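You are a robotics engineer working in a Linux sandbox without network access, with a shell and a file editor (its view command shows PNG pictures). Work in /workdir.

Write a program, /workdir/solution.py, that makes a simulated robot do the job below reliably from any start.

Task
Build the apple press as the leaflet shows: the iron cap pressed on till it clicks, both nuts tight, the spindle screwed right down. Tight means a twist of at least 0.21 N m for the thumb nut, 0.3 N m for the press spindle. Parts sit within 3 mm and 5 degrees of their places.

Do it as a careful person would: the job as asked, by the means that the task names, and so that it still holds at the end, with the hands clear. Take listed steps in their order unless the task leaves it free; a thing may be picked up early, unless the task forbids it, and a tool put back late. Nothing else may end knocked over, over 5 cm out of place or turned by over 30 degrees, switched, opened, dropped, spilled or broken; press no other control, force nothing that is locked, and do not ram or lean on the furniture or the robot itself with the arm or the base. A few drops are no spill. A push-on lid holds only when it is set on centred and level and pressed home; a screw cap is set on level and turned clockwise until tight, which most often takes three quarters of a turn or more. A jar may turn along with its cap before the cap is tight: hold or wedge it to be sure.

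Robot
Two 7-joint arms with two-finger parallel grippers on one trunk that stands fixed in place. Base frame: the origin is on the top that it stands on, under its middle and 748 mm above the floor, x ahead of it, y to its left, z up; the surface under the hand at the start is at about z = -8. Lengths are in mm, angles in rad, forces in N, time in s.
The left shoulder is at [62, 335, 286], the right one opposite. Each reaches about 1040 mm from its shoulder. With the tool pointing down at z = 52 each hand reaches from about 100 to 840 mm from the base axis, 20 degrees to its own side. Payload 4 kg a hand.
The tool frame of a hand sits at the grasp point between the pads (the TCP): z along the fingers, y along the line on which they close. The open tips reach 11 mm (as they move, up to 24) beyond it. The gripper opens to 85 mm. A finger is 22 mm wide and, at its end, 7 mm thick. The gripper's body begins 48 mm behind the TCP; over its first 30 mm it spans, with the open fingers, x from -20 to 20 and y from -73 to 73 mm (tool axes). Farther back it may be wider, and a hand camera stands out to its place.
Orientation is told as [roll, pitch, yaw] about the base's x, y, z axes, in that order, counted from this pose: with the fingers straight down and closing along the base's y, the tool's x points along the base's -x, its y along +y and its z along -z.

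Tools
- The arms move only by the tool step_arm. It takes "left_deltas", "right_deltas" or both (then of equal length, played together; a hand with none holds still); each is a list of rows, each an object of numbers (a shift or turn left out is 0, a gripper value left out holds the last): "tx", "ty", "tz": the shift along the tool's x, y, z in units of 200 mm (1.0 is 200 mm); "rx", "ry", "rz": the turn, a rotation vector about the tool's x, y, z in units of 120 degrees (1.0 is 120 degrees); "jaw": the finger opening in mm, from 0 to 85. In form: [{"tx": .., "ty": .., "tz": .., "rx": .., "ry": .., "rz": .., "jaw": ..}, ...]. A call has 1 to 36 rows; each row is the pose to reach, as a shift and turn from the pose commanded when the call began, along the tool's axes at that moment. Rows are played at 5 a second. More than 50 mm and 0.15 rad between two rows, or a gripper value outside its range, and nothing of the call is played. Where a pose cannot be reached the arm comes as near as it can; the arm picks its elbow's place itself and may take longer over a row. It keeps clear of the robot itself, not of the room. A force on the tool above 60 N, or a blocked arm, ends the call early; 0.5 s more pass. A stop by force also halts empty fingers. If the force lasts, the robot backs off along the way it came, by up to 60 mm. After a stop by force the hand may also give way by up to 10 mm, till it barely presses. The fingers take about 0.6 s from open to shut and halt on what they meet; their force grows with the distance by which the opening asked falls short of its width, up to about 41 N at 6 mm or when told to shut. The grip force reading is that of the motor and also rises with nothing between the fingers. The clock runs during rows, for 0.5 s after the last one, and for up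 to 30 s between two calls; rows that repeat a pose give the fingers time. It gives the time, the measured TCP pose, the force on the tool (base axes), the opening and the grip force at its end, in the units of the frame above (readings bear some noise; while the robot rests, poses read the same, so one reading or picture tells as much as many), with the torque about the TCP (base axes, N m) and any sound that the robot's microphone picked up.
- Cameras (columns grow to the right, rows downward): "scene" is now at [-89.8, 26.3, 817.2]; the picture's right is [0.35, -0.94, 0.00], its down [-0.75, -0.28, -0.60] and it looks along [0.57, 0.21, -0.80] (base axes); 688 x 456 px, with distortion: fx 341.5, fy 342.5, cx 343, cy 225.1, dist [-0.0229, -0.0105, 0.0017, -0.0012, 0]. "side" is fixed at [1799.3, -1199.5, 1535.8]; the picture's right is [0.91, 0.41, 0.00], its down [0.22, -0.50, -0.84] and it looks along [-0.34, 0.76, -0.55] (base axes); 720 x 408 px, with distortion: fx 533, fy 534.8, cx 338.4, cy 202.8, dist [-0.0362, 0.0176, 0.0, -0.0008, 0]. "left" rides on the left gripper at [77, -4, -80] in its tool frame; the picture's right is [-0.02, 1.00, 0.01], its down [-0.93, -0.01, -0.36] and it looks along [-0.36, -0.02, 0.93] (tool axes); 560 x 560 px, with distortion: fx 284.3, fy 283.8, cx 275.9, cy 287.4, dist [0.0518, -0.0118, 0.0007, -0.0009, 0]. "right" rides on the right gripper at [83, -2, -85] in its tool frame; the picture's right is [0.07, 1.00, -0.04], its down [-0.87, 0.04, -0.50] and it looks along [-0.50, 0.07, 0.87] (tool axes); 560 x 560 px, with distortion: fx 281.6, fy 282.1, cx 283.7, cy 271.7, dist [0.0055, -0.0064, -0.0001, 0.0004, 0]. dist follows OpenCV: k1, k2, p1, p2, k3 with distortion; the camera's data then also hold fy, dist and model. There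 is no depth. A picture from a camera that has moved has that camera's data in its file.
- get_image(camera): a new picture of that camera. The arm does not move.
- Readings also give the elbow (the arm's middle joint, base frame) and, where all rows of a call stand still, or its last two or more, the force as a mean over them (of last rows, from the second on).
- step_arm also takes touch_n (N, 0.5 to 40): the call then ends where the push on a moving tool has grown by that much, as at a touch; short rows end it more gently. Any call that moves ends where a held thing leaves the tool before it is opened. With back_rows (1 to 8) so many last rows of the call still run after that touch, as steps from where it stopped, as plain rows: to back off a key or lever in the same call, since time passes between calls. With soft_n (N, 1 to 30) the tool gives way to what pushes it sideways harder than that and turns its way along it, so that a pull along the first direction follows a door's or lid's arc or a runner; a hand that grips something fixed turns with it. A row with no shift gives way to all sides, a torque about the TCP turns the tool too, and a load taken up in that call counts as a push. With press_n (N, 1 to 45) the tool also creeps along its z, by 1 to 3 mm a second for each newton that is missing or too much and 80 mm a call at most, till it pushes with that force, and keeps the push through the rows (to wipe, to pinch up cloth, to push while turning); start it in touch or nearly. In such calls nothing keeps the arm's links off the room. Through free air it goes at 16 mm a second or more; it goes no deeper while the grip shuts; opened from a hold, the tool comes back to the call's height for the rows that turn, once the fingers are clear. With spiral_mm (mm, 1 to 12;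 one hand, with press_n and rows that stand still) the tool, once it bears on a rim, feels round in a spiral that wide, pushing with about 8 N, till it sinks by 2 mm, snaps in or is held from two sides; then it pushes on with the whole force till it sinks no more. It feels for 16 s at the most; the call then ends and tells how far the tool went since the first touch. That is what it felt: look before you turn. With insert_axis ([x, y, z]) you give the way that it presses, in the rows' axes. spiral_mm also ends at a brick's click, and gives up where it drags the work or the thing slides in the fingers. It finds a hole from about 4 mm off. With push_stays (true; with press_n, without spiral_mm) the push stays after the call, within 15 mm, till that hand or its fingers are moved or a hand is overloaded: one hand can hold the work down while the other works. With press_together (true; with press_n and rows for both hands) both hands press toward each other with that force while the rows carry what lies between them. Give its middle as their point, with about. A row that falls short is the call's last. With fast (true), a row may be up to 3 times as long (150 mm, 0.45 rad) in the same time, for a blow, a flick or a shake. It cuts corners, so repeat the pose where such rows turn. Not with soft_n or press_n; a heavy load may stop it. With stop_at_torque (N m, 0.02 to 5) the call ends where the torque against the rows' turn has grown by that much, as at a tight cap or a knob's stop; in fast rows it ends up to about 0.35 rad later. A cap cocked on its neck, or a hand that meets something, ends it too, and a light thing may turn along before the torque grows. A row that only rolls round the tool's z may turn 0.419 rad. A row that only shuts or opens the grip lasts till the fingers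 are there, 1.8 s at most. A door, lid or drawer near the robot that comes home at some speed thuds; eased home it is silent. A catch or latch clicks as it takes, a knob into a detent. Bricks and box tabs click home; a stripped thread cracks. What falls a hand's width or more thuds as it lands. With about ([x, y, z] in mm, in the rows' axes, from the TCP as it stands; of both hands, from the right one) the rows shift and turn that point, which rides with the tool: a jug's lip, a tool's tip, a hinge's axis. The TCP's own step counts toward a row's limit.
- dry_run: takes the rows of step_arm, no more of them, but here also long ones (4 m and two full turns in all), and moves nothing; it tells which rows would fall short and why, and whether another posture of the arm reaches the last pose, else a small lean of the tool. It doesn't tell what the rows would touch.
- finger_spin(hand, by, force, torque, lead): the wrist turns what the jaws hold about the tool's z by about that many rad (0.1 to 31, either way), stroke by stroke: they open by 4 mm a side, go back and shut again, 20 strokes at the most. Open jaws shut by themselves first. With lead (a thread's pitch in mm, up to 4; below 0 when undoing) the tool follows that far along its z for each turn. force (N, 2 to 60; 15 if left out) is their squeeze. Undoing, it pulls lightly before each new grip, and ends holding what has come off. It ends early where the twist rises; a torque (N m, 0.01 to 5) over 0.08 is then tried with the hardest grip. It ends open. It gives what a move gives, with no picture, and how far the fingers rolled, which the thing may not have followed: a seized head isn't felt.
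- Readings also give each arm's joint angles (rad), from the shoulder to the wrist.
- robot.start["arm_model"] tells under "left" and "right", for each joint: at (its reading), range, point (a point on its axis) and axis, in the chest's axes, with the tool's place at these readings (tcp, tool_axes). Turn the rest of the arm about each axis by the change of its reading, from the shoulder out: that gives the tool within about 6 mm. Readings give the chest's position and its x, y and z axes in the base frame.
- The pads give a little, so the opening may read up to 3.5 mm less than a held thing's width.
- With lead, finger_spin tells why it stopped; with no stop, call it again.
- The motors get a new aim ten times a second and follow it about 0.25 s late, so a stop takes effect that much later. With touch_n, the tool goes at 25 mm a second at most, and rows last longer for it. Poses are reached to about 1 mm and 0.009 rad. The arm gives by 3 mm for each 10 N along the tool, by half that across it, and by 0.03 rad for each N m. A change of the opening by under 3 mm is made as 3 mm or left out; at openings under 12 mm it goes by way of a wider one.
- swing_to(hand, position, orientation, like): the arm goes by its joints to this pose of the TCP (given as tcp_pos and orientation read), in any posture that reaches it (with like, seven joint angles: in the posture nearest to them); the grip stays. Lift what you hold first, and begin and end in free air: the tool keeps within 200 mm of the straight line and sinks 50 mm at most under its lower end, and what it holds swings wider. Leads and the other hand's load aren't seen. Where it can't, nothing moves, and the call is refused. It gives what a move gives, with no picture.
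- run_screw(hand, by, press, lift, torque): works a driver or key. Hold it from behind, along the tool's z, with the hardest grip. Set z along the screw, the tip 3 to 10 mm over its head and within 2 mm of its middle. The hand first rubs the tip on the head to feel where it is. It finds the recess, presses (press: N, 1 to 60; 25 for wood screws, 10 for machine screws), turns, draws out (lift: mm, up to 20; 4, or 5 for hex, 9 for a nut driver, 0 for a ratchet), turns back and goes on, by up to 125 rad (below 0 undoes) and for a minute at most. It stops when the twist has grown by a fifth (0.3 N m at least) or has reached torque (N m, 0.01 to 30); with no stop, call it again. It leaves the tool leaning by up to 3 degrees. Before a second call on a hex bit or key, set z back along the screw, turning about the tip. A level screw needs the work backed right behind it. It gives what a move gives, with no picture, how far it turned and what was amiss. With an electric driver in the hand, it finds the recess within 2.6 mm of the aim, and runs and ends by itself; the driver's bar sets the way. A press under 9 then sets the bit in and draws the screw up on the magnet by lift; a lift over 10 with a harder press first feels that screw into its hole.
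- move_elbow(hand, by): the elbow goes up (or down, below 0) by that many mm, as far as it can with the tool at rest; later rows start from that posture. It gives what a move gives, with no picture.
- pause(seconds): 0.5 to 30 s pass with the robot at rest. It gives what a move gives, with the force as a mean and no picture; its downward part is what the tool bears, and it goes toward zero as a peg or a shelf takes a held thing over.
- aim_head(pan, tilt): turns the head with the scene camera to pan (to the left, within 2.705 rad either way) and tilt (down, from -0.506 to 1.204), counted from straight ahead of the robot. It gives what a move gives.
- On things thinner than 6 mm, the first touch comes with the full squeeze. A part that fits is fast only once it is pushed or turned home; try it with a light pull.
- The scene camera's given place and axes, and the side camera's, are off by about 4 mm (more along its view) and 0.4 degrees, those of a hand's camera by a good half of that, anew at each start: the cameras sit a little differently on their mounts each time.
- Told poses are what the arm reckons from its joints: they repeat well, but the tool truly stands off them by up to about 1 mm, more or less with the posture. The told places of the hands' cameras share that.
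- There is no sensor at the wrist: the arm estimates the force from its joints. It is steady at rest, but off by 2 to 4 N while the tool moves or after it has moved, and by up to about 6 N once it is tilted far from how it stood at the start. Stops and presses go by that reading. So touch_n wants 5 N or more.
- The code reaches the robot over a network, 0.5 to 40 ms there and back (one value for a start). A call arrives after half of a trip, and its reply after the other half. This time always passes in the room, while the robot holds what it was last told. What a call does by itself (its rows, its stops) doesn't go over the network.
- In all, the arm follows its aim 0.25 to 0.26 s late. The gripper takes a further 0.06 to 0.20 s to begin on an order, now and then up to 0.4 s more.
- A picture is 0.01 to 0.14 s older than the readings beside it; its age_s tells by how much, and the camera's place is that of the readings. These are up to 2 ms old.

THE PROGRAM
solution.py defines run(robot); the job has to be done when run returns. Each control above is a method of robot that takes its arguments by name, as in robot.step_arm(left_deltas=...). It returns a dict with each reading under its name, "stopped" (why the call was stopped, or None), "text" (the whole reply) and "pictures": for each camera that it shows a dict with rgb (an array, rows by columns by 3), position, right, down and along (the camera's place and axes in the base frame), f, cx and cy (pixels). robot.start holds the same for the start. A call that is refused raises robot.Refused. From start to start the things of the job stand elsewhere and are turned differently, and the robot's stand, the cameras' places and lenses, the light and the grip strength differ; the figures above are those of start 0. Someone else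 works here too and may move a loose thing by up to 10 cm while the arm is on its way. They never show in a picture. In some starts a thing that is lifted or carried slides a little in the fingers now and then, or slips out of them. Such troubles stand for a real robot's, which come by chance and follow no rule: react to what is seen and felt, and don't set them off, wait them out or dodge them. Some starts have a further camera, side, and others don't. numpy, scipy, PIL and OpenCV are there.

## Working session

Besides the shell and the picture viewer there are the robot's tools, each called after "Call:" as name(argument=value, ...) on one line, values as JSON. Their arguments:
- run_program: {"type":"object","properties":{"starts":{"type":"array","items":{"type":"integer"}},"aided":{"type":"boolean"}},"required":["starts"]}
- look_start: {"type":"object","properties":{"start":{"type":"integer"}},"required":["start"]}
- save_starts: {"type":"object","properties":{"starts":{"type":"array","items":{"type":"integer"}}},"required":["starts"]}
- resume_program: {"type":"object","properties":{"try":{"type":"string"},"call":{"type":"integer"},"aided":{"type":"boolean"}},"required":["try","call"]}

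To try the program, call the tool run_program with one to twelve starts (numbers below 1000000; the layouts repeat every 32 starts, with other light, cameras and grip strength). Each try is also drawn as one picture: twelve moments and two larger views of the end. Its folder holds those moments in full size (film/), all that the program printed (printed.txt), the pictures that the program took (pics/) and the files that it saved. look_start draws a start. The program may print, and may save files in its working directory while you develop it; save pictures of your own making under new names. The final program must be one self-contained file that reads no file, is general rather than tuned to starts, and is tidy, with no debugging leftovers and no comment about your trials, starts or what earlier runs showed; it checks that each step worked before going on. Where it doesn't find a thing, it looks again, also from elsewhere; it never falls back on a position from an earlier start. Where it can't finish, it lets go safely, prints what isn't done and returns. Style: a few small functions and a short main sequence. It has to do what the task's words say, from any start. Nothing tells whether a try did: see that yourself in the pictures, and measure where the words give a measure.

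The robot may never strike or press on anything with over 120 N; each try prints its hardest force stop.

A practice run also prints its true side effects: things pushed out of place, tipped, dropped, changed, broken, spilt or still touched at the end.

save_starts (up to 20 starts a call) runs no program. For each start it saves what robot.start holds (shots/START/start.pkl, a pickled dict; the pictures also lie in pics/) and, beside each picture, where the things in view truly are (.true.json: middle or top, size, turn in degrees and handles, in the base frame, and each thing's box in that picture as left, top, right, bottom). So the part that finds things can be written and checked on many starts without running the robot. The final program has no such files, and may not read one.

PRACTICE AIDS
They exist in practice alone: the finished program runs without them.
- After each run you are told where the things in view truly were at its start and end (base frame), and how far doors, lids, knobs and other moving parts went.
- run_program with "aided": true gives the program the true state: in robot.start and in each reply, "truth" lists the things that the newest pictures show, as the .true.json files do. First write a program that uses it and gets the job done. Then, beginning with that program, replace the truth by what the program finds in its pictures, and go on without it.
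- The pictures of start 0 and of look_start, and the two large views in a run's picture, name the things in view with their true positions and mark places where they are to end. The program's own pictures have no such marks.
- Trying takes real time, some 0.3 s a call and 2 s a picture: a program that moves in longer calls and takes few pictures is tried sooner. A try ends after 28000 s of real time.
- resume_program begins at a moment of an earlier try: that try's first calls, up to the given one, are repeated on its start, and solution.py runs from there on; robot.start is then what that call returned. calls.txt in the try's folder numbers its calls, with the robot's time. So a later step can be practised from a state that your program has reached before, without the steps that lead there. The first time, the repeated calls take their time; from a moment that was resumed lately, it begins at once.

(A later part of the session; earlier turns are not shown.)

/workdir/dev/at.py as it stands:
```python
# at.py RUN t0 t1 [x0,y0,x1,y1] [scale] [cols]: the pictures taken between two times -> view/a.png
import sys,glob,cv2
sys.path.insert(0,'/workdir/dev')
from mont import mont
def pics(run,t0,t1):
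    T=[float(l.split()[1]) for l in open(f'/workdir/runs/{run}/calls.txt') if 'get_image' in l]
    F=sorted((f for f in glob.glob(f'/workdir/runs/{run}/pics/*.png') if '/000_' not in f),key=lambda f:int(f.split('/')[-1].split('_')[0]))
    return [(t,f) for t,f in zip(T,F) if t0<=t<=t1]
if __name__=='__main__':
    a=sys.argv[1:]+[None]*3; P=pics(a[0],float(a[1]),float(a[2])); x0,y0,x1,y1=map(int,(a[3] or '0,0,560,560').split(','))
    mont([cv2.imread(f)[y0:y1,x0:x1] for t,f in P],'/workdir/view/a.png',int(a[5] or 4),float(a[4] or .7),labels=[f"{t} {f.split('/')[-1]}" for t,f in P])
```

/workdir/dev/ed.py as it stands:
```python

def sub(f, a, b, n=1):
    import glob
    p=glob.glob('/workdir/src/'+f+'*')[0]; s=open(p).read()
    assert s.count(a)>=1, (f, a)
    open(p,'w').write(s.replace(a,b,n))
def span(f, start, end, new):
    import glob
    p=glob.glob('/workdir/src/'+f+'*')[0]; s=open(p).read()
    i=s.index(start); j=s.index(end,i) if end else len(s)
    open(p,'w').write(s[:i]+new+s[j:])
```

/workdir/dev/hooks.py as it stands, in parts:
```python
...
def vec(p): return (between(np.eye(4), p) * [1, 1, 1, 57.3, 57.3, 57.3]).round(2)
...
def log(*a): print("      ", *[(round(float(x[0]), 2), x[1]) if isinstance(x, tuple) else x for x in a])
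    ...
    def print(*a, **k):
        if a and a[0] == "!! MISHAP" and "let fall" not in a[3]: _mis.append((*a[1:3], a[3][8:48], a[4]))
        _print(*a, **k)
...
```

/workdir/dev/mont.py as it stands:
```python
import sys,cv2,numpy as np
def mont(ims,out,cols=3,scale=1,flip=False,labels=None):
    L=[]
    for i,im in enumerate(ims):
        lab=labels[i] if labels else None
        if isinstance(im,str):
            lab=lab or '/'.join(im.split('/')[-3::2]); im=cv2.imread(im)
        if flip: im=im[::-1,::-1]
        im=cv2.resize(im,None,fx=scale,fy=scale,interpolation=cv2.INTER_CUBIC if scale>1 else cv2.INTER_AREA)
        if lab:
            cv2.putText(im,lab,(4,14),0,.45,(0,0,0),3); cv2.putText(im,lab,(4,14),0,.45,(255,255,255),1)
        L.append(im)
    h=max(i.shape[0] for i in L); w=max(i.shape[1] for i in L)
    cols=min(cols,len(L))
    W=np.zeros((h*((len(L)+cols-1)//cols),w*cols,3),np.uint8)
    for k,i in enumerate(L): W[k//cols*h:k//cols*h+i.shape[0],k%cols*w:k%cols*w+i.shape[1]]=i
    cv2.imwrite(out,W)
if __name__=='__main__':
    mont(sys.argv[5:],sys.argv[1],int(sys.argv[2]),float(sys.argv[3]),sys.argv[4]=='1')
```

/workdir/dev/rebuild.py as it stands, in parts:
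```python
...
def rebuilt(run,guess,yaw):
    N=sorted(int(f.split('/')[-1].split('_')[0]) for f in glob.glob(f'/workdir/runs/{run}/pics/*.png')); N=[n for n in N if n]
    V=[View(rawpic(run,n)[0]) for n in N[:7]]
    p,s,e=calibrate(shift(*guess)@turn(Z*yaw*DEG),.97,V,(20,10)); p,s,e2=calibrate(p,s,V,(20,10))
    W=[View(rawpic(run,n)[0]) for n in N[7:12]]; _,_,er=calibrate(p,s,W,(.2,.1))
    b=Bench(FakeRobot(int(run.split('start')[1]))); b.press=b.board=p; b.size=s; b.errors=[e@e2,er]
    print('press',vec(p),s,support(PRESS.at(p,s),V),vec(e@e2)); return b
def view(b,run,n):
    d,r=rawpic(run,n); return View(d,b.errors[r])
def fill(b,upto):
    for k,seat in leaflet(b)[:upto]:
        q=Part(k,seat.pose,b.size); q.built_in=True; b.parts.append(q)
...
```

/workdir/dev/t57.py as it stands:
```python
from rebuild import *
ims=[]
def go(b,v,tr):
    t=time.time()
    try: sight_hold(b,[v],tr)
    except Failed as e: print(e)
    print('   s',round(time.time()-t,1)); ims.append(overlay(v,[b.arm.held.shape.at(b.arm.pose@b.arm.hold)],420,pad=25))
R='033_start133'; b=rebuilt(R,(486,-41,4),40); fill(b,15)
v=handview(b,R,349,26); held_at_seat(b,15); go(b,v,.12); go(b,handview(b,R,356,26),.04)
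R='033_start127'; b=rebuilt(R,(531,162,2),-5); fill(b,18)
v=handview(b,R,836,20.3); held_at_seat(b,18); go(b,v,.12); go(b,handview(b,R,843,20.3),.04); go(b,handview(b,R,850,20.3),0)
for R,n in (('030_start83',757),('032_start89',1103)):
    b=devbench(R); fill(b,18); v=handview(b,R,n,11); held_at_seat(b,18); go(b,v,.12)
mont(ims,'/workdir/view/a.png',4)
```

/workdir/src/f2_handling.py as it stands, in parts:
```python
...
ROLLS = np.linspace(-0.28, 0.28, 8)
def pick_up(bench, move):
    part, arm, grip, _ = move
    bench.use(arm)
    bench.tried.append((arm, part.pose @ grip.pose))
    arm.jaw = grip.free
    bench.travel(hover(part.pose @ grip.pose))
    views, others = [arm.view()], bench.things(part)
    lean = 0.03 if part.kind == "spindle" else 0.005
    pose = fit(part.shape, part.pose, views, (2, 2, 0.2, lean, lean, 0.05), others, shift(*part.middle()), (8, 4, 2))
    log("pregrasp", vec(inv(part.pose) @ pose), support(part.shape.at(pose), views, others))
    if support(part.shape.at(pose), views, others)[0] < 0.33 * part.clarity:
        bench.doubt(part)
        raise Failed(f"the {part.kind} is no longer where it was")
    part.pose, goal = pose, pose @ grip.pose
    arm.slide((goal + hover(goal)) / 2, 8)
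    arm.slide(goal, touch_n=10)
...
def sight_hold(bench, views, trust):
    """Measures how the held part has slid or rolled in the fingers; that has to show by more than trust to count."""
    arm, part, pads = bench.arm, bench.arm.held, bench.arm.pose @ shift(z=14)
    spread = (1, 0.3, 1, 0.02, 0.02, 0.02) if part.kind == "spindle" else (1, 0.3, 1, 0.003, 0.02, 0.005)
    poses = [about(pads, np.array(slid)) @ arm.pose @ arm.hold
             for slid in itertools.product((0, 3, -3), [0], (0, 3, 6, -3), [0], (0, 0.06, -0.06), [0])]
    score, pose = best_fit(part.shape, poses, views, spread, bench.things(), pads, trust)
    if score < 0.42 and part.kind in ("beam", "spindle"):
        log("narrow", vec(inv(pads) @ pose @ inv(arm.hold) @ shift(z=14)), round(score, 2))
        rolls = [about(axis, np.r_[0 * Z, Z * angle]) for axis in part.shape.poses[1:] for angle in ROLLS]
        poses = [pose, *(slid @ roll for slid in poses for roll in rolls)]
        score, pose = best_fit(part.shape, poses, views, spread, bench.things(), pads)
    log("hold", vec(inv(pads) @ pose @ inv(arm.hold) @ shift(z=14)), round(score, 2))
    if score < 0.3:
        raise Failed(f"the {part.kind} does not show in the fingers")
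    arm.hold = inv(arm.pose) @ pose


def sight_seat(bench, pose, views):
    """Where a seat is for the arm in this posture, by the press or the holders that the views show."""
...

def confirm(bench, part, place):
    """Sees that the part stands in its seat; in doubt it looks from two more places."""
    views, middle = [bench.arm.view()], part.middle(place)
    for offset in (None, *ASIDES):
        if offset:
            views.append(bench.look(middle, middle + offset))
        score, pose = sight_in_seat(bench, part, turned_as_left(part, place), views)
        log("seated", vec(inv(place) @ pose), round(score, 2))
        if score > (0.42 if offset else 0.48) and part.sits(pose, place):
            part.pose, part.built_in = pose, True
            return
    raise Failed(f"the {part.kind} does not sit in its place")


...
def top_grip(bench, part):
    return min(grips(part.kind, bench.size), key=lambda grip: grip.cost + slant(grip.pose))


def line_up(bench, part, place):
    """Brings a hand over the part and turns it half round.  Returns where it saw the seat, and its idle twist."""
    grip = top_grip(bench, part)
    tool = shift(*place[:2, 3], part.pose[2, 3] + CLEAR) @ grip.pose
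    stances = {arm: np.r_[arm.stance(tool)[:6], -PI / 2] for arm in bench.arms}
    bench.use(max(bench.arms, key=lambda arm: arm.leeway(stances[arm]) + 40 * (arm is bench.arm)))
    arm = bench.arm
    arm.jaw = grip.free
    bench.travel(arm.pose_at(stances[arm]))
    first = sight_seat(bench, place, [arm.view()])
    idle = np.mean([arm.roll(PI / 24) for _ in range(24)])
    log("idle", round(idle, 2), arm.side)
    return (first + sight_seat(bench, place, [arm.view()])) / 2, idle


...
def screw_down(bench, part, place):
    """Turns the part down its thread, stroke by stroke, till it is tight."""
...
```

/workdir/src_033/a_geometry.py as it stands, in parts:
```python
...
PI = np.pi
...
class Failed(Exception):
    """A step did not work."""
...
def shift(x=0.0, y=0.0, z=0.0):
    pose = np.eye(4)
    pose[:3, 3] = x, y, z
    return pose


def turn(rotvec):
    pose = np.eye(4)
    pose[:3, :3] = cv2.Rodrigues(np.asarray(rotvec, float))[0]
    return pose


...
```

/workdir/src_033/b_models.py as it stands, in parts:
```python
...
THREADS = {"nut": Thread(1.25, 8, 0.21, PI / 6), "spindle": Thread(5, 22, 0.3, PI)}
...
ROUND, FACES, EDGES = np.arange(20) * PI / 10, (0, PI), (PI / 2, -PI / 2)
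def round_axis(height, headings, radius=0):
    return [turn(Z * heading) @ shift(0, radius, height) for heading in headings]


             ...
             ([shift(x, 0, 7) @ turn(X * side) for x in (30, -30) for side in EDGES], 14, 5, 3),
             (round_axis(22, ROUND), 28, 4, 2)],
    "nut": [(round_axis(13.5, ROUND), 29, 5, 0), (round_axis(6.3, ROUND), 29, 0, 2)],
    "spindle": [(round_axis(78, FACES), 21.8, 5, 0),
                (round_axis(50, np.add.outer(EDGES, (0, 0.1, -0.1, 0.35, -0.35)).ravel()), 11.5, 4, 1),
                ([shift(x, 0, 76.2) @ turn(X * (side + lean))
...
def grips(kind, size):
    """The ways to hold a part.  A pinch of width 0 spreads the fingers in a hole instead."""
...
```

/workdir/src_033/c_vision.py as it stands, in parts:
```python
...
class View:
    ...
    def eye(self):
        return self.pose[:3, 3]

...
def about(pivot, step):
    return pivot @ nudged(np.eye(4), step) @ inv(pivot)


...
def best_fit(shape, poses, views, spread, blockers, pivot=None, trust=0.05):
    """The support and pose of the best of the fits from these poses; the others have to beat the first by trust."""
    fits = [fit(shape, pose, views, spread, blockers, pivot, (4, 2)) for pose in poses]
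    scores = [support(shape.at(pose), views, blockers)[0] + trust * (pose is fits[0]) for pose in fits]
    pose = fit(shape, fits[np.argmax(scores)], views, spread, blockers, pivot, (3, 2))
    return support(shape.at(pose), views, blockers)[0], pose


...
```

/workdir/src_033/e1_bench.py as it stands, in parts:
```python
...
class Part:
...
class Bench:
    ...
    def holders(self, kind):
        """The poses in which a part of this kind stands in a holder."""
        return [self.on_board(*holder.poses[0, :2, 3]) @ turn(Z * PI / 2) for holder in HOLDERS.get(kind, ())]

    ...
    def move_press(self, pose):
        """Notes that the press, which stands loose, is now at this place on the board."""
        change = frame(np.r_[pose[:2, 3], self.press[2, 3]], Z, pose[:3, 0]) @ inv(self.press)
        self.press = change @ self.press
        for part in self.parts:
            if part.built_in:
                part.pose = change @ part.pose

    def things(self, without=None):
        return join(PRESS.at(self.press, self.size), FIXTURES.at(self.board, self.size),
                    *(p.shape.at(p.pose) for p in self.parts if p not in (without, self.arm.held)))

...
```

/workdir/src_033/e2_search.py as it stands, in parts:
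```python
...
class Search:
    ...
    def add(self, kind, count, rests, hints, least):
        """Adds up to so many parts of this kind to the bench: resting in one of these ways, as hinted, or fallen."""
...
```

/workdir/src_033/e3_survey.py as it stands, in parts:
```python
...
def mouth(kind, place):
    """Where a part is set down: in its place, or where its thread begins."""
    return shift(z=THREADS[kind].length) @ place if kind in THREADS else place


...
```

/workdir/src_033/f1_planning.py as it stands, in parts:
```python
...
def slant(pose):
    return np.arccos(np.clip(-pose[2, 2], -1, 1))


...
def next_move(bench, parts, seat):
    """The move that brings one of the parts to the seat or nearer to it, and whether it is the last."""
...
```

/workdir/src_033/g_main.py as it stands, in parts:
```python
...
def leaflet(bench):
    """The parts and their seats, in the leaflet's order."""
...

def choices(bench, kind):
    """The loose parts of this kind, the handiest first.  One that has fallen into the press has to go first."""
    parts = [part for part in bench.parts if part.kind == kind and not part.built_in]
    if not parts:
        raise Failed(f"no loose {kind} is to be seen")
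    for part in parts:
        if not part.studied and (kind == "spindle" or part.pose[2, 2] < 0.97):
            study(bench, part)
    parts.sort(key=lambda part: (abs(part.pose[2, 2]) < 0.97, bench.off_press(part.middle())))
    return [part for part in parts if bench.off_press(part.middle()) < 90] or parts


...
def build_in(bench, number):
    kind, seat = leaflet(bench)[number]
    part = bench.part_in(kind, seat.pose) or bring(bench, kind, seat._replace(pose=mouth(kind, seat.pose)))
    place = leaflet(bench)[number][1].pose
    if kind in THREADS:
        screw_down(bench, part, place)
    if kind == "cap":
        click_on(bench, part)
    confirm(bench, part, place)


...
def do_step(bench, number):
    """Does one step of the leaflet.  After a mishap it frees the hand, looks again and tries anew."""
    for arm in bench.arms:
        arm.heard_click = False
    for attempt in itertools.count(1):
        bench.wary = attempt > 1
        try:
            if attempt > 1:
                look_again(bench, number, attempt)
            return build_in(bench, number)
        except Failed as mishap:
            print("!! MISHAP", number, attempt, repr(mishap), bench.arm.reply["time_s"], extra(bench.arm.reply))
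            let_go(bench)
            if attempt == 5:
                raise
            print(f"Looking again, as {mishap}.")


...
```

```bash
cd /workdir/dev; cat > /tmp/e.py <<'EOF'
from ed import *
span('f2_','    if score < 0.42 and part.kind in','        raise Failed(f"the {part.kind} does not show','''    if score < 0.56 * part.clarity and part.kind in ("beam", "spindle"):
        rolls = [about(axis, np.r_[0 * Z, Z * angle]) for axis in part.shape.poses[1:] for angle in ROLLS]
        poses = [slid @ roll for slid in poses for roll in rolls]
        rolled = best_fit(part.shape, poses, views, spread, bench.things(), pads, 0)
        log("narrow", round(score, 2), "rolled", round(rolled[0], 2))
        if rolled[0] > max(0.56 * part.clarity, score + 0.08):
            score, pose = rolled
    log("hold", vec(inv(pads) @ pose @ inv(arm.hold) @ shift(z=14)), round(score, 2))
    if score < (0.5 if part.kind == "beam" else 0.3):
''')
sub('f2_','lean = 0.03 if part.kind == "spindle" else 0.005','lean = 0.03 if part.kind == "spindle" and part.pose[2, 2] < 0.9 else 0.005')
sub('f2_','return min(grips(part.kind, bench.size), key=lambda grip: grip.cost + slant(grip.pose))','return next(grip for grip in grips(part.kind, bench.size) if slant(grip.pose) < 0.01)')
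sub('b_','''    "spindle": [(round_axis(78, FACES), 21.8, 5, 0),
''','''    "spindle": [(round_axis(78, FACES), 21.8, 5, 0.8),
                (round_axis(78, np.add.outer(FACES, (0.27, -0.27)).ravel()), 21.8, 5, 0),
''')
sub('b_','(round_axis(22, ROUND), 28, 4, 2)]','(round_axis(22, ROUND), 28, 4, 4)]')
sub('f2_','''    return (first + sight_seat(bench, place, [arm.view()])) / 2, idle
''','''    seen = (first + sight_seat(bench, place, [arm.view()])) / 2
    bench.move_press(seen @ inv(place) @ bench.press)
    return seen, idle
''')
sub('g_','''    place = leaflet(bench)[number][1].pose
    if kind in THREADS:
        screw_down(bench, part, place)
''','''    if kind in THREADS:
        screw_down(bench, part, place_of(bench, number))
''')
sub('g_','    confirm(bench, part, place)\n','    confirm(bench, part, place_of(bench, number))\n')
sub('g_','def choices(','''def place_of(bench, number):
    return leaflet(bench)[number][1].pose


def choices(''')
sub('g_','if attempt == 5:','if attempt == 6:')
EOF
PYTHONPATH=. python3 /tmp/e.py; python3 final.py; python3 - <<'EOF' | tail -8
from rebuild import *
R='033_start127'; b=rebuilt(R,(531,162,2),-5); fill(b,18)
for k in THREADS:
    p=Part(k,np.eye(4),b.size); print(np.allclose(top_grip(b,p).pose,min((g for g in grips(k,b.size) if abs(g.pose[1,0])<.01),key=lambda g:g.cost+slant(g.pose)).pose))
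for h in (0,1,2):
    p=Part('spindle',b.holders('spindle')[0]@turn(Z*h),b.size); b.parts.append(p); s=leaflet(b)[18][1]
    m,last=next_move(b,[p],s._replace(pose=mouth('spindle',s.pose))); print(m.arm.side,vec(m.grip.pose@turn(X*PI)),m.grip.cost,last); b.parts.pop()
EOF
python3 t57.py | grep -v -E '^press|^grip' | tr -s ' '; cd ..; ./build.sh dev/hooks.py; cd dev; python3 smoke.py 028_start69 3
```

```text
undefined set()
unused set()
unused attrs set()
1775 lines
press [530.74 162.83   2.44   0.     0.    -4.88] 0.9576258057185892 (np.float64(0.7818632410741054), 5362) [ 0.11  1.45 -1.97 -0.12  0.1   0.14]
True
True
left [  0.     0.    88.83  -0.     0.   -15.47] 0.0 True
left [  0.     0.    88.83  -0.     0.   -15.47] 0.0 True
left [ -0.    -0.    88.83  -0.    -0.   164.54] 0.0 True
 narrow 0.41 rolled 0.63
 hold [ 2.57 -0.1 -0.92 2.04 -1.96 -7.72] 0.63
 s 3.3
 narrow 0.41 rolled 0.5
 hold [ 1.6 0.26 0.42 -0.05 0.02 0.16] 0.41
the beam does not show in the fingers
 s 3.2
 hold [ 0.12 0.12 -0.39 -0.68 -0.53 0.14] 0.58
 s 0.3
 narrow 0.32 rolled 0.61
 hold [-1.32 -0.01 -4.04 -0.31 -0.03 -9.78] 0.61
 s 4.9
 hold [-0.49 0.11 -3.69 1.17 0.49 -1.8 ] 0.6
 s 0.3
 narrow 0.22 rolled 0.27
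 hold [ 0.85 -0.04 0.51 0.37 0.5 0.61] 0.22
the spindle does not show in the fingers
 s 4.0
 narrow 0.27 rolled 0.31
 hold [-0.4 0.07 -0.03 -1.02 1.09 0.25] 0.27
the spindle does not show in the fingers
 s 4.0
447 calls
!! MISHAP 3 1 Failed('the stave slipped out of the fingers') 79.0 ['']
The press is built.
SUMMARY [(3, 1, "the stave slipped out of the fingers')", 79.0)] [(251.0, 'heard a click')] cpu 63 real 63 MB 275
```

```bash
cd /workdir/dev; cat > ends.py <<'EOF'
from at import *
R=sorted(glob.glob(f'/workdir/runs/{sys.argv[1]}_*'),key=lambda r:int(r.split('start')[1])); R=[r.split('/')[-1] for r in R]
mont([cv2.imread(pics(r,0,1e5)[-1][1])[40:460,70:490] for r in R],'/workdir/view/a.png',4,.85,labels=R)
EOF
python3 ends.py 033
```

```text
(no output)
```

View /workdir/view/a.png

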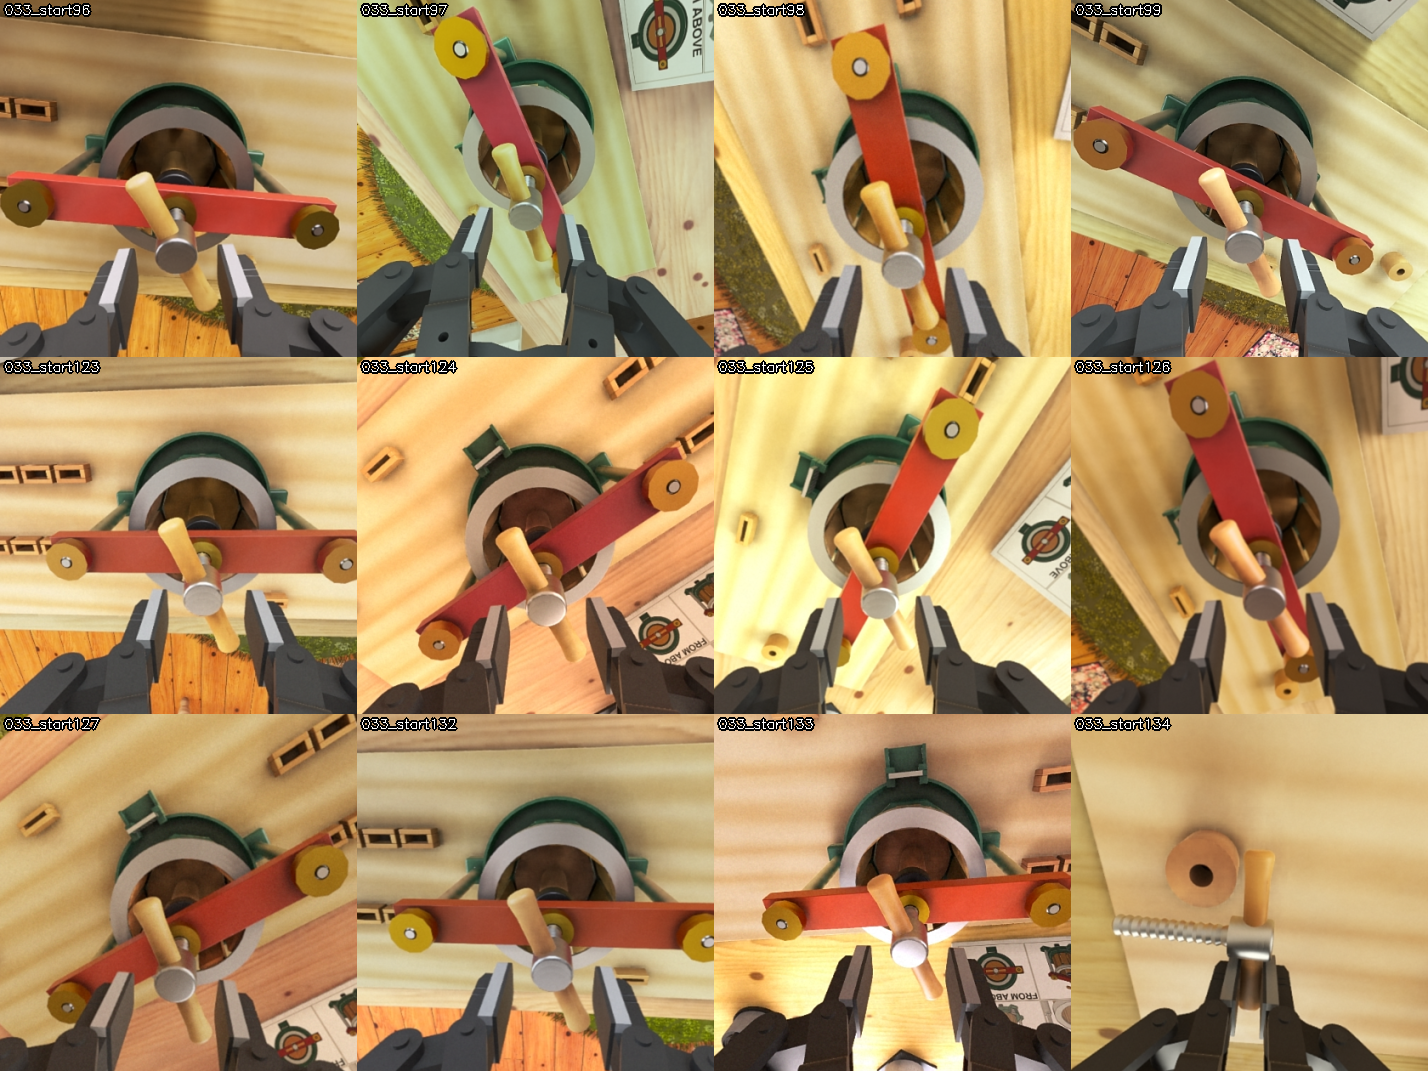

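Call:
run_program(starts=[134,133,127,135,136,137,142,143,144,149,157,159], aided=false)

```text
start 134: the program ran to its end; ended at 1883 s after 1183 calls; force stops 0; side effects: none; picture: runs/035_start134/film.png
truly, at the start (base frame, mm): oak stave middle [590.0, -253.0, 62.0], turned -86.0 degrees; oak stave middle [569.0, -212.0, 62.0], turned -80.0 degrees; oak stave middle [588.0, -165.0, 62.0], turned -89.0 degrees; oak stave middle [567.0, -109.0, 62.0], turned -75.0 degrees; oak stave middle [587.0, -77.0, 62.0], turned -89.0 degrees; oak stave middle [489.0, -255.0, 62.0], turned -89.0 degrees; oak stave middle [488.0, -211.0, 62.0], turned -89.0 degrees; oak stave middle [488.0, -167.0, 62.0], turned -89.0 degrees; oak stave middle [504.0, -123.0, 62.0], turned 89.0 degrees; oak stave middle [508.0, -63.0, 62.0], turned -76.0 degrees; drain ring middle [640.0, 271.0, 11.0], turned -21.0 degrees; spout sieve middle [656.0, 189.0, 28.0], turned -92.0 degrees; basket hoop middle [386.0, 281.0, 15.0], turned -13.0 degrees; wooden plunger middle [425.0, 455.0, 63.0], turned 132.0 degrees; cross beam middle [665.0, -229.0, 18.0], turned -86.0 degrees; iron cap middle [705.0, 311.0, 14.0], turned -131.0 degrees
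truly, at the end (base frame, mm): oak stave middle [574.0, 86.0, 89.0], turned 91.0 degrees; oak stave middle [564.0, 116.0, 89.0], turned -53.0 degrees; oak stave middle [538.0, 135.0, 89.0], turned 163.0 degrees; oak stave middle [481.0, 55.0, 89.0], turned -53.0 degrees; oak stave middle [480.0, 115.0, 89.0], turned -125.0 degrees; oak stave middle [565.0, 56.0, 89.0], turned 55.0 degrees; oak stave middle [539.0, 37.0, 89.0], turned -162.0 degrees; oak stave middle [507.0, 36.0, 89.0], turned -17.0 degrees; oak stave middle [506.0, 134.0, 89.0], turned -161.0 degrees; oak stave middle [471.0, 85.0, 89.0], turned -90.0 degrees; drain ring middle [524.0, 86.0, 38.0], turned -21.0 degrees; spout sieve middle [607.0, 86.0, 55.0], turned 91.0 degrees; basket hoop middle [523.0, 85.0, 139.0], turned -18.0 degrees; wooden plunger middle [523.0, 85.0, 99.0], turned 131.0 degrees; cross beam middle [523.0, 86.0, 184.0], turned -89.0 degrees; iron cap middle [523.0, 85.0, 152.0], turned 156.0 degrees
                                                                                                                                                                                                                                                                                                                                                                                                                                                                                                                                                                                                                                                                                                                                                                                                                                                                                                                                                                                                                                                                                                                                                                                                                                                                                                                                                                                                                                            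                                                                                                                                                                                                                                                                                                                                                                                                                                                                                                                                                                                                                                                                                                                                                                                                                                                                                                                                                                  
SUMMARY [(18, 1, 'the spindle does not show in the fingers', 1260.3), (18, 2, "the spindle does not go into its place')", 1501.2)] [(611.0, 'heard: snap')] cpu 270 real 4781 MB 280

start 133: the program ran to its end; ended at 1598 s after 996 calls; force stops 0; side effects: none; picture: runs/035_start133/film.png
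truly, at the start (base frame, mm): oak stave middle [732.0, -265.0, 58.0], turned -56.0 degrees; oak stave middle [720.0, -222.0, 58.0], turned -50.0 degrees; oak stave middle [692.0, -189.0, 58.0], turned -50.0 degrees; oak stave middle [664.0, -156.0, 58.0], turned -50.0 degrees; oak stave middle [621.0, -142.0, 58.0], turned -43.0 degrees; oak stave middle [684.0, -291.0, 58.0], turned -37.0 degrees; oak stave middle [640.0, -306.0, 58.0], turned 134.0 degrees; oak stave middle [597.0, -263.0, 58.0], turned -65.0 degrees; oak stave middle [572.0, -227.0, 58.0], turned -55.0 degrees; oak stave middle [562.0, -187.0, 58.0], turned -50.0 degrees; drain ring middle [419.0, 205.0, 9.0], turned 20.0 degrees; spout sieve middle [523.0, 113.0, 25.0], turned -63.0 degrees; basket hoop middle [287.0, 81.0, 12.0], turned -94.0 degrees; wooden plunger middle [181.0, 216.0, 56.0], turned -20.0 degrees; cross beam middle [820.0, -222.0, 15.0], turned 121.0 degrees; iron cap middle [439.0, 281.0, 11.0], turned -81.0 degrees
truly, at the end (base frame, mm): oak stave middle [526.0, -9.0, 84.0], turned 130.0 degrees; oak stave middle [530.0, -69.0, 84.0], turned -122.0 degrees; oak stave middle [468.0, 5.0, 84.0], turned -158.0 degrees; oak stave middle [444.0, -15.0, 84.0], turned -122.0 degrees; oak stave middle [437.0, -46.0, 84.0], turned 94.0 degrees; oak stave middle [537.0, -38.0, 84.0], turned 94.0 degrees; oak stave middle [499.0, 8.0, 84.0], turned -14.0 degrees; oak stave middle [506.0, -88.0, 84.0], turned -158.0 degrees; oak stave middle [475.0, -90.0, 84.0], turned 166.0 degrees; oak stave middle [449.0, -74.0, 84.0], turned -50.0 degrees; drain ring middle [487.0, -42.0, 35.0], turned 145.0 degrees; spout sieve middle [550.0, 11.0, 51.0], turned -50.0 degrees; basket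 hoop middle [486.0, -41.0, 133.0], turned -91.0 degrees; wooden plunger middle [488.0, -42.0, 94.0], turned -21.0 degrees; cross beam middle [487.0, -41.0, 177.0], turned 130.0 degrees; iron cap middle [488.0, -42.0, 146.0], turned 10.0 degrees
                                                                                                                                                                                                                                                                                                                                                                                                                                                                                                                                                                                                                                                                                                                                                                                                                                                                                                                                                                                                                                                                                                                                                                                                                                                                                                                                                                                                                                                                                                                                                                                                                                                                                                                                                                                                                                                                                                                                                                                                                                                                                                                                                                                                                                          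                                                                                                                                                                                                                                   
SUMMARY [(15, 1, "the beam does not show in the fingers')", 635.4)] [(603.6, 'heard: snap')] cpu 241 real 4591 MB 285

start 127: the program ran to its end; ended at 1503 s after 1019 calls; force stops 0; side effects: none; picture: runs/035_start127/film.png
truly, at the start (base frame, mm): oak stave middle [581.0, -179.0, 57.0], turned -100.0 degrees; oak stave middle [568.0, -137.0, 57.0], turned -95.0 degrees; oak stave middle [552.0, -96.0, 57.0], turned -105.0 degrees; oak stave middle [575.0, -50.0, 57.0], turned -95.0 degrees; oak stave middle [579.0, -6.0, 57.0], turned -95.0 degrees; oak stave middle [446.0, -191.0, 57.0], turned -90.0 degrees; oak stave middle [468.0, -129.0, 57.0], turned -95.0 degrees; oak stave middle [472.0, -85.0, 57.0], turned -95.0 degrees; oak stave middle [475.0, -41.0, 57.0], turned -95.0 degrees; oak stave middle [479.0, 3.0, 57.0], turned -95.0 degrees; drain ring middle [673.0, 338.0, 6.0], turned -169.0 degrees; spout sieve middle [667.0, 263.0, 23.0], turned -102.0 degrees; basket hoop middle [519.0, 348.0, 10.0], turned 107.0 degrees; wooden plunger middle [436.0, 552.0, 58.0], turned -88.0 degrees; cross beam middle [656.0, -186.0, 13.0], turned -60.0 degrees; iron cap middle [716.0, 469.0, 9.0], turned 105.0 degrees
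truly, at the end (base frame, mm): oak stave middle [569.0, 127.0, 84.0], turned 48.0 degrees; oak stave middle [576.0, 187.0, 84.0], turned 120.0 degrees; oak stave middle [552.0, 209.0, 84.0], turned -24.0 degrees; oak stave middle [520.0, 212.0, 84.0], turned -168.0 degrees; oak stave middle [493.0, 196.0, 84.0], turned 48.0 degrees; oak stave middle [582.0, 156.0, 84.0], turned -96.0 degrees; oak stave middle [541.0, 111.0, 84.0], turned 12.0 degrees; oak stave middle [510.0, 115.0, 84.0], turned -24.0 degrees; oak stave middle [486.0, 136.0, 84.0], turned -61.0 degrees; oak stave middle [479.0, 168.0, 84.0], turned 84.0 degrees; drain ring middle [531.0, 163.0, 33.0], turned -170.0 degrees; spout sieve middle [615.0, 152.0, 50.0], turned 84.0 degrees; basket hoop middle [531.0, 162.0, 134.0], turned -24.0 degrees; wooden plunger middle [532.0, 162.0, 94.0], turned -161.0 degrees; cross beam middle [532.0, 161.0, 179.0], turned 84.0 degrees; iron cap middle [532.0, 162.0, 147.0], turned 158.0 degrees
                                                                                                                                                                                                                                                                                                                                                                                                                                                                                                                                                                                                                                                                                                                                                                                                                                                                                                                                                                                                                                                                                                                                                                                                                                                                                                                                                                                                                                   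                                                                                                                                                                                                                                                                                                                                                                                                                                                                                                                                                                                                                                                                                                                                                                                                                                                                                                                                                                                                                                                                                                   
SUMMARY [] [(596.1, 'heard: snap')] cpu 208 real 4523 MB 241

start 135: the program ran to its end; ended at 1420 s after 826 calls; force stops 0; side effects: none; picture: runs/035_start135/film.png
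truly, at the start (base frame, mm): oak stave middle [564.0, -105.0, 61.0], turned -86.0 degrees; oak stave middle [561.0, -60.0, 61.0], turned 92.0 degrees; oak stave middle [558.0, -15.0, 61.0], turned -86.0 degrees; oak stave middle [529.0, 17.0, 61.0], turned -106.0 degrees; oak stave middle [552.0, 75.0, 61.0], turned -86.0 degrees; oak stave middle [445.0, -108.0, 61.0], turned -84.0 degrees; oak stave middle [434.0, -54.0, 61.0], turned -82.0 degrees; oak stave middle [480.0, -5.0, 61.0], turned -84.0 degrees; oak stave middle [453.0, 23.0, 61.0], turned -86.0 degrees; oak stave middle [450.0, 68.0, 61.0], turned -86.0 degrees; drain ring middle [634.0, 456.0, 10.0], turned 158.0 degrees; spout sieve middle [638.0, 363.0, 27.0], turned -92.0 degrees; basket hoop middle [298.0, 490.0, 10.0], turned -4.0 degrees; wooden plunger middle [396.0, 668.0, 56.0], turned 75.0 degrees; cross beam middle [644.0, -26.0, 16.0], turned -99.0 degrees; iron cap middle [579.0, 610.0, 13.0], turned 0.0 degrees
truly, at the end (base frame, mm): oak stave middle [531.0, 240.0, 89.0], turned -86.0 degrees; oak stave middle [519.0, 271.0, 89.0], turned -50.0 degrees; oak stave middle [491.0, 288.0, 89.0], turned -14.0 degrees; oak stave middle [459.0, 286.0, 89.0], turned 22.0 degrees; oak stave middle [434.0, 266.0, 89.0], turned 58.0 degrees; oak stave middle [523.0, 209.0, 89.0], turned 58.0 degrees; oak stave middle [498.0, 188.0, 89.0], turned 22.0 degrees; oak stave middle [465.0, 186.0, 89.0], turned -14.0 degrees; oak stave middle [438.0, 204.0, 89.0], turned -50.0 degrees; oak stave middle [426.0, 234.0, 89.0], turned 94.0 degrees; drain ring middle [479.0, 236.0, 37.0], turned 157.0 degrees; spout sieve middle [564.0, 242.0, 54.0], turned 94.0 degrees; basket hoop middle [478.0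, 237.0, 139.0], turned 33.0 degrees; wooden plunger middle [479.0, 237.0, 98.0], turned 147.0 degrees; cross beam middle [478.0, 237.0, 186.0], turned -86.0 degrees; iron cap middle [479.0, 237.0, 153.0], turned 143.0 degrees
                                                                                                                                                                                                                                                                                                                                                                                                                                                                                                                                                                                                                                                                                                                                                                                                                                                                                                                                                                                                                                                                                                                                                                                                                                                                                                                                                                                                                                                                                                                                                                                                                                                                                                                                                                                                                                                                                                                                                                                                                                                                                                                                                                                                                                                             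                                                                                                                                                   
SUMMARY [(6, 1, "the stave slipped out of the fingers')", 330.3)] [(330.3, 'stopped in row 11 (left hand): the held thing left'), (745.9, 'heard: snap')] cpu 263 real 3855 MB 306

start 136: the program ran to its end; ended at 1129 s after 463 calls; force stops 0; side effects: none; picture: runs/035_start136/film.png
truly, at the start (base frame, mm): oak stave middle [615.0, -122.0, 60.0], turned -83.0 degrees; oak stave middle [599.0, -86.0, 60.0], turned -94.0 degrees; oak stave middle [603.0, -41.0, 60.0], turned -99.0 degrees; oak stave middle [588.0, 4.0, 60.0], turned -84.0 degrees; oak stave middle [610.0, 48.0, 60.0], turned -94.0 degrees; oak stave middle [511.0, -120.0, 60.0], turned -92.0 degrees; oak stave middle [497.0, -78.0, 60.0], turned -94.0 degrees; oak stave middle [501.0, -33.0, 60.0], turned 88.0 degrees; oak stave middle [488.0, 16.0, 60.0], turned -93.0 degrees; oak stave middle [508.0, 56.0, 60.0], turned -99.0 degrees; drain ring middle [715.0, 511.0, 9.0], turned -83.0 degrees; spout sieve middle [708.0, 321.0, 26.0], turned -104.0 degrees; basket hoop middle [464.0, 457.0, 13.0], turned 125.0 degrees; wooden plunger middle [529.0, 608.0, 61.0], turned 81.0 degrees; cross beam middle [692.0, -73.0, 15.0], turned -107.0 degrees; iron cap middle [695.0, 593.0, 12.0], turned -143.0 degrees
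truly, at the end (base frame, mm): oak stave middle [615.0, -122.0, 60.0], turned -83.0 degrees; oak stave middle [599.0, -86.0, 60.0], turned -94.0 degrees; oak stave middle [603.0, -41.0, 60.0], turned -99.0 degrees; oak stave middle [588.0, 4.0, 60.0], turned -84.0 degrees; oak stave middle [610.0, 48.0, 60.0], turned -94.0 degrees; oak stave middle [511.0, -120.0, 60.0], turned -92.0 degrees; oak stave middle [495.0, -78.0, 60.0], turned -94.0 degrees; oak stave middle [501.0, -33.0, 60.0], turned 88.0 degrees; oak stave middle [488.0, 16.0, 60.0], turned -93.0 degrees; oak stave middle [508.0, 56.0, 60.0], turned -99.0 degrees; drain ring middle [715.0, 511.0, 9.0], turned -83.0 degrees; spout sieve middle [436.0, -123.0, 6.0], turned 0.0 degrees; basket hoop middle [464.0, 457.0, 13.0], turned 125.0 degrees; wooden plunger middle [529.0, 608.0, 61.0], turned 81.0 degrees; cross beam middle [692.0, -73.0, 15.0], turned -107.0 degrees; iron cap middle [695.0, 593.0, 12.0], turned -143.0 degrees
                                                                                                                                                                                                                                                                                                                                                                                                                                                                                                                                                                                                                                                                                                                                                                                                                                                                                                                                                                                                                                                                                                                                                                                                                                                                                                                                                                                                                                         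                                                                                                                                                                                                                                                                                                                                                                                                                                                                                                                                                                                                                                   
SUMMARY [(0, 1, "the sieve slipped out of the fingers')", 165.8), (0, 2, "the sieve is no longer where it was')", 379.2), (0, 3, "the sieve is no longer where it was')", 604.4), (0, 4, 'the sieve cannot be gripped where it lie', 721.2), (0, 5, "the sieve slipped out of the fingers')", 894.7), (0, 6, "the sieve is no longer where it was')", 1117.8)] [(165.8, 'stopped in row 12 (left hand): the held thing left'), (894.7, 'stopped in row 18 (left hand): the held thing left')] cpu 612 real 2449 MB 311

start 137: the program ran to its end; ended at 1358 s after 877 calls; force stops 0; side effects: none; picture: runs/035_start137/film.png
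truly, at the start (base frame, mm): oak stave middle [579.0, -145.0, 67.0], turned -95.0 degrees; oak stave middle [583.0, -100.0, 67.0], turned -95.0 degrees; oak stave middle [559.0, -52.0, 67.0], turned -78.0 degrees; oak stave middle [573.0, 0.0, 67.0], turned -104.0 degrees; oak stave middle [595.0, 35.0, 67.0], turned -95.0 degrees; oak stave middle [477.0, -136.0, 67.0], turned -95.0 degrees; oak stave middle [457.0, -87.0, 67.0], turned 82.0 degrees; oak stave middle [485.0, -46.0, 67.0], turned 82.0 degrees; oak stave middle [507.0, 18.0, 67.0], turned -93.0 degrees; oak stave middle [471.0, 30.0, 67.0], turned 78.0 degrees; drain ring middle [733.0, 495.0, 15.0], turned -101.0 degrees; spout sieve middle [695.0, 317.0, 32.0], turned -102.0 degrees; basket hoop middle [607.0, 403.0, 18.0], turned 124.0 degrees; wooden plunger middle [504.0, 648.0, 62.0], turned 151.0 degrees; cross beam middle [656.0, -98.0, 21.0], turned 71.0 degrees; iron cap middle [721.0, 393.0, 17.0], turned 98.0 degrees
truly, at the end (base frame, mm): oak stave middle [600.0, 203.0, 94.0], turned 85.0 degrees; oak stave middle [592.0, 235.0, 94.0], turned -59.0 degrees; oak stave middle [526.0, 159.0, 94.0], turned -23.0 degrees; oak stave middle [535.0, 259.0, 94.0], turned 13.0 degrees; oak stave middle [495.0, 212.0, 94.0], turned 85.0 degrees; oak stave middle [586.0, 172.0, 94.0], turned -131.0 degrees; oak stave middle [558.0, 156.0, 94.0], turned -167.0 degrees; oak stave middle [568.0, 257.0, 94.0], turned -23.0 degrees; oak stave middle [502.0, 181.0, 94.0], turned -60.0 degrees; oak stave middle [507.0, 242.0, 94.0], turned -131.0 degrees; drain ring middle [548.0, 206.0, 42.0], turned -102.0 degrees; spout sieve middle [633.0, 199.0, 59.0], turned 85.0 degrees; basket hoop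 middle [548.0, 208.0, 145.0], turned -60.0 degrees; wooden plunger middle [548.0, 207.0, 104.0], turned -169.0 degrees; cross beam middle [547.0, 207.0, 192.0], turned 84.0 degrees; iron cap middle [548.0, 207.0, 159.0], turned 116.0 degrees
                                                                                                                                                                                                                                                                                                                                                                                                                                                                                                                                                                                                                                                                                                                                                                                                                                                                                                                                                                                                                                                                                                                                                                                                                                                                                                                                                                                                                                                                                                                                                                                                                                                                                                                                                                                                                                                                                                                                                                                                                                                                                                                                                                                                                                             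                                                                                                                                                                                                                                                                                         
SUMMARY [] [(575.0, 'heard: snap')] cpu 206 real 3832 MB 239

start 142: the program ran to its end; ended at 1896 s after 1121 calls; force stops 0; side effects: none; picture: runs/035_start142/film.png
truly, at the start (base frame, mm): oak stave middle [574.0, -36.0, 58.0], turned -88.0 degrees; oak stave middle [566.0, 22.0, 58.0], turned -81.0 degrees; oak stave middle [592.0, 59.0, 58.0], turned 94.0 degrees; oak stave middle [588.0, 101.0, 58.0], turned -85.0 degrees; oak stave middle [584.0, 144.0, 58.0], turned -85.0 degrees; oak stave middle [502.0, -35.0, 58.0], turned -85.0 degrees; oak stave middle [518.0, 19.0, 58.0], turned -96.0 degrees; oak stave middle [494.0, 50.0, 58.0], turned -85.0 degrees; oak stave middle [491.0, 93.0, 58.0], turned -85.0 degrees; oak stave middle [504.0, 145.0, 58.0], turned -80.0 degrees; drain ring middle [589.0, 514.0, 8.0], turned 102.0 degrees; spout sieve middle [622.0, 417.0, 25.0], turned -75.0 degrees; basket hoop middle [448.0, 502.0, 12.0], turned -78.0 degrees; wooden plunger middle [380.0, 692.0, 54.0], turned -18.0 degrees; cross beam middle [655.0, 46.0, 15.0], turned -96.0 degrees; iron cap middle [655.0, 617.0, 11.0], turned -37.0 degrees
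truly, at the end (base frame, mm): oak stave middle [553.0, 271.0, 84.0], turned -122.0 degrees; oak stave middle [529.0, 251.0, 84.0], turned -158.0 degrees; oak stave middle [522.0, 346.0, 84.0], turned -14.0 degrees; oak stave middle [491.0, 343.0, 84.0], turned -158.0 degrees; oak stave middle [467.0, 323.0, 84.0], turned 58.0 degrees; oak stave middle [548.0, 330.0, 84.0], turned -50.0 degrees; oak stave middle [560.0, 301.0, 84.0], turned -86.0 degrees; oak stave middle [498.0, 248.0, 84.0], turned 166.0 degrees; oak stave middle [472.0, 265.0, 84.0], turned -50.0 degrees; oak stave middle [460.0, 293.0, 84.0], turned -85.0 degrees; drain ring middle [510.0, 296.0, 35.0], turned 13.0 degrees; spout sieve middle [592.0, 303.0, 51.0], turned 94.0 degrees; basket hoop middle [509.0, 297.0, 132.0], turned -155.0 degrees; wooden plunger middle [510.0, 297.0, 93.0], turned -25.0 degrees; cross beam middle [509.0, 297.0, 176.0], turned -86.0 degrees; iron cap middle [510.0, 297.0, 145.0], turned 124.0 degrees
                                                                                                                                                                                                                                                                                                                                                                                                                                                                                                                                                                                                                                                                                                                                                                                                                                                                                                                                                                                                                                                                                                                                                                                                                                                                                                                                                                                                                               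                                                                                                                                                                                                                                                                                                                                                                                                                                                                                                                                                                                                       
SUMMARY [(0, 1, "the sieve slipped out of the fingers')", 170.7), (6, 1, "the stave slipped out of the fingers')", 409.0), (8, 1, "the stave slipped out of the fingers')", 599.7), (11, 1, "the stave slipped out of the fingers')", 848.8)] [(170.7, 'stopped in row 6 (left hand): the held thing left '), (409.0, 'stopped in row 18 (left hand): the held thing left'), (599.7, 'stopped in row 17 (left hand): the held thing left'), (848.8, 'stopped in row 19 (left hand): the held thing left'), (1167.2, 'heard: snap')] cpu 415 real 4531 MB 313

start 143: the program ran to its end; ended at 1697 s after 1008 calls; force stops 0; side effects: none; picture: runs/035_start143/film.png
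truly, at the start (base frame, mm): oak stave middle [579.0, -179.0, 66.0], turned -75.0 degrees; oak stave middle [599.0, -122.0, 66.0], turned -89.0 degrees; oak stave middle [598.0, -76.0, 66.0], turned 89.0 degrees; oak stave middle [615.0, -23.0, 66.0], turned -81.0 degrees; oak stave middle [596.0, 16.0, 66.0], turned -89.0 degrees; oak stave middle [495.0, -170.0, 66.0], turned 95.0 degrees; oak stave middle [494.0, -124.0, 66.0], turned -89.0 degrees; oak stave middle [493.0, -78.0, 66.0], turned -89.0 degrees; oak stave middle [492.0, -32.0, 66.0], turned -88.0 degrees; oak stave middle [491.0, 14.0, 66.0], turned -89.0 degrees; drain ring middle [631.0, 381.0, 13.0], turned -33.0 degrees; spout sieve middle [700.0, 289.0, 31.0], turned -78.0 degrees; basket hoop middle [406.0, 524.0, 17.0], turned 144.0 degrees; wooden plunger middle [654.0, 582.0, 67.0], turned -86.0 degrees; cross beam middle [689.0, -131.0, 20.0], turned 72.0 degrees; iron cap middle [636.0, 488.0, 16.0], turned -90.0 degrees
truly, at the end (base frame, mm): oak stave middle [582.0, 186.0, 94.0], turned -89.0 degrees; oak stave middle [571.0, 217.0, 94.0], turned 128.0 degrees; oak stave middle [544.0, 236.0, 94.0], turned -17.0 degrees; oak stave middle [511.0, 236.0, 94.0], turned -161.0 degrees; oak stave middle [484.0, 216.0, 94.0], turned -125.0 degrees; oak stave middle [572.0, 154.0, 94.0], turned 55.0 degrees; oak stave middle [545.0, 134.0, 94.0], turned -161.0 degrees; oak stave middle [512.0, 133.0, 94.0], turned -17.0 degrees; oak stave middle [485.0, 153.0, 94.0], turned -53.0 degrees; oak stave middle [474.0, 184.0, 94.0], turned 91.0 degrees; drain ring middle [528.0, 186.0, 41.0], turned 92.0 degrees; basket hoop middle [528.0, 184.0, 146.0], turned 143.0 degrees; wooden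 plunger middle [529.0, 184.0, 104.0], turned -51.0 degrees; cross beam middle [527.0, 185.0, 194.0], turned 91.0 degrees; iron cap middle [529.0, 184.0, 160.0], turned -75.0 degrees; thumb nut middle [527.0, 281.0, 204.0], turned 31.0 degrees
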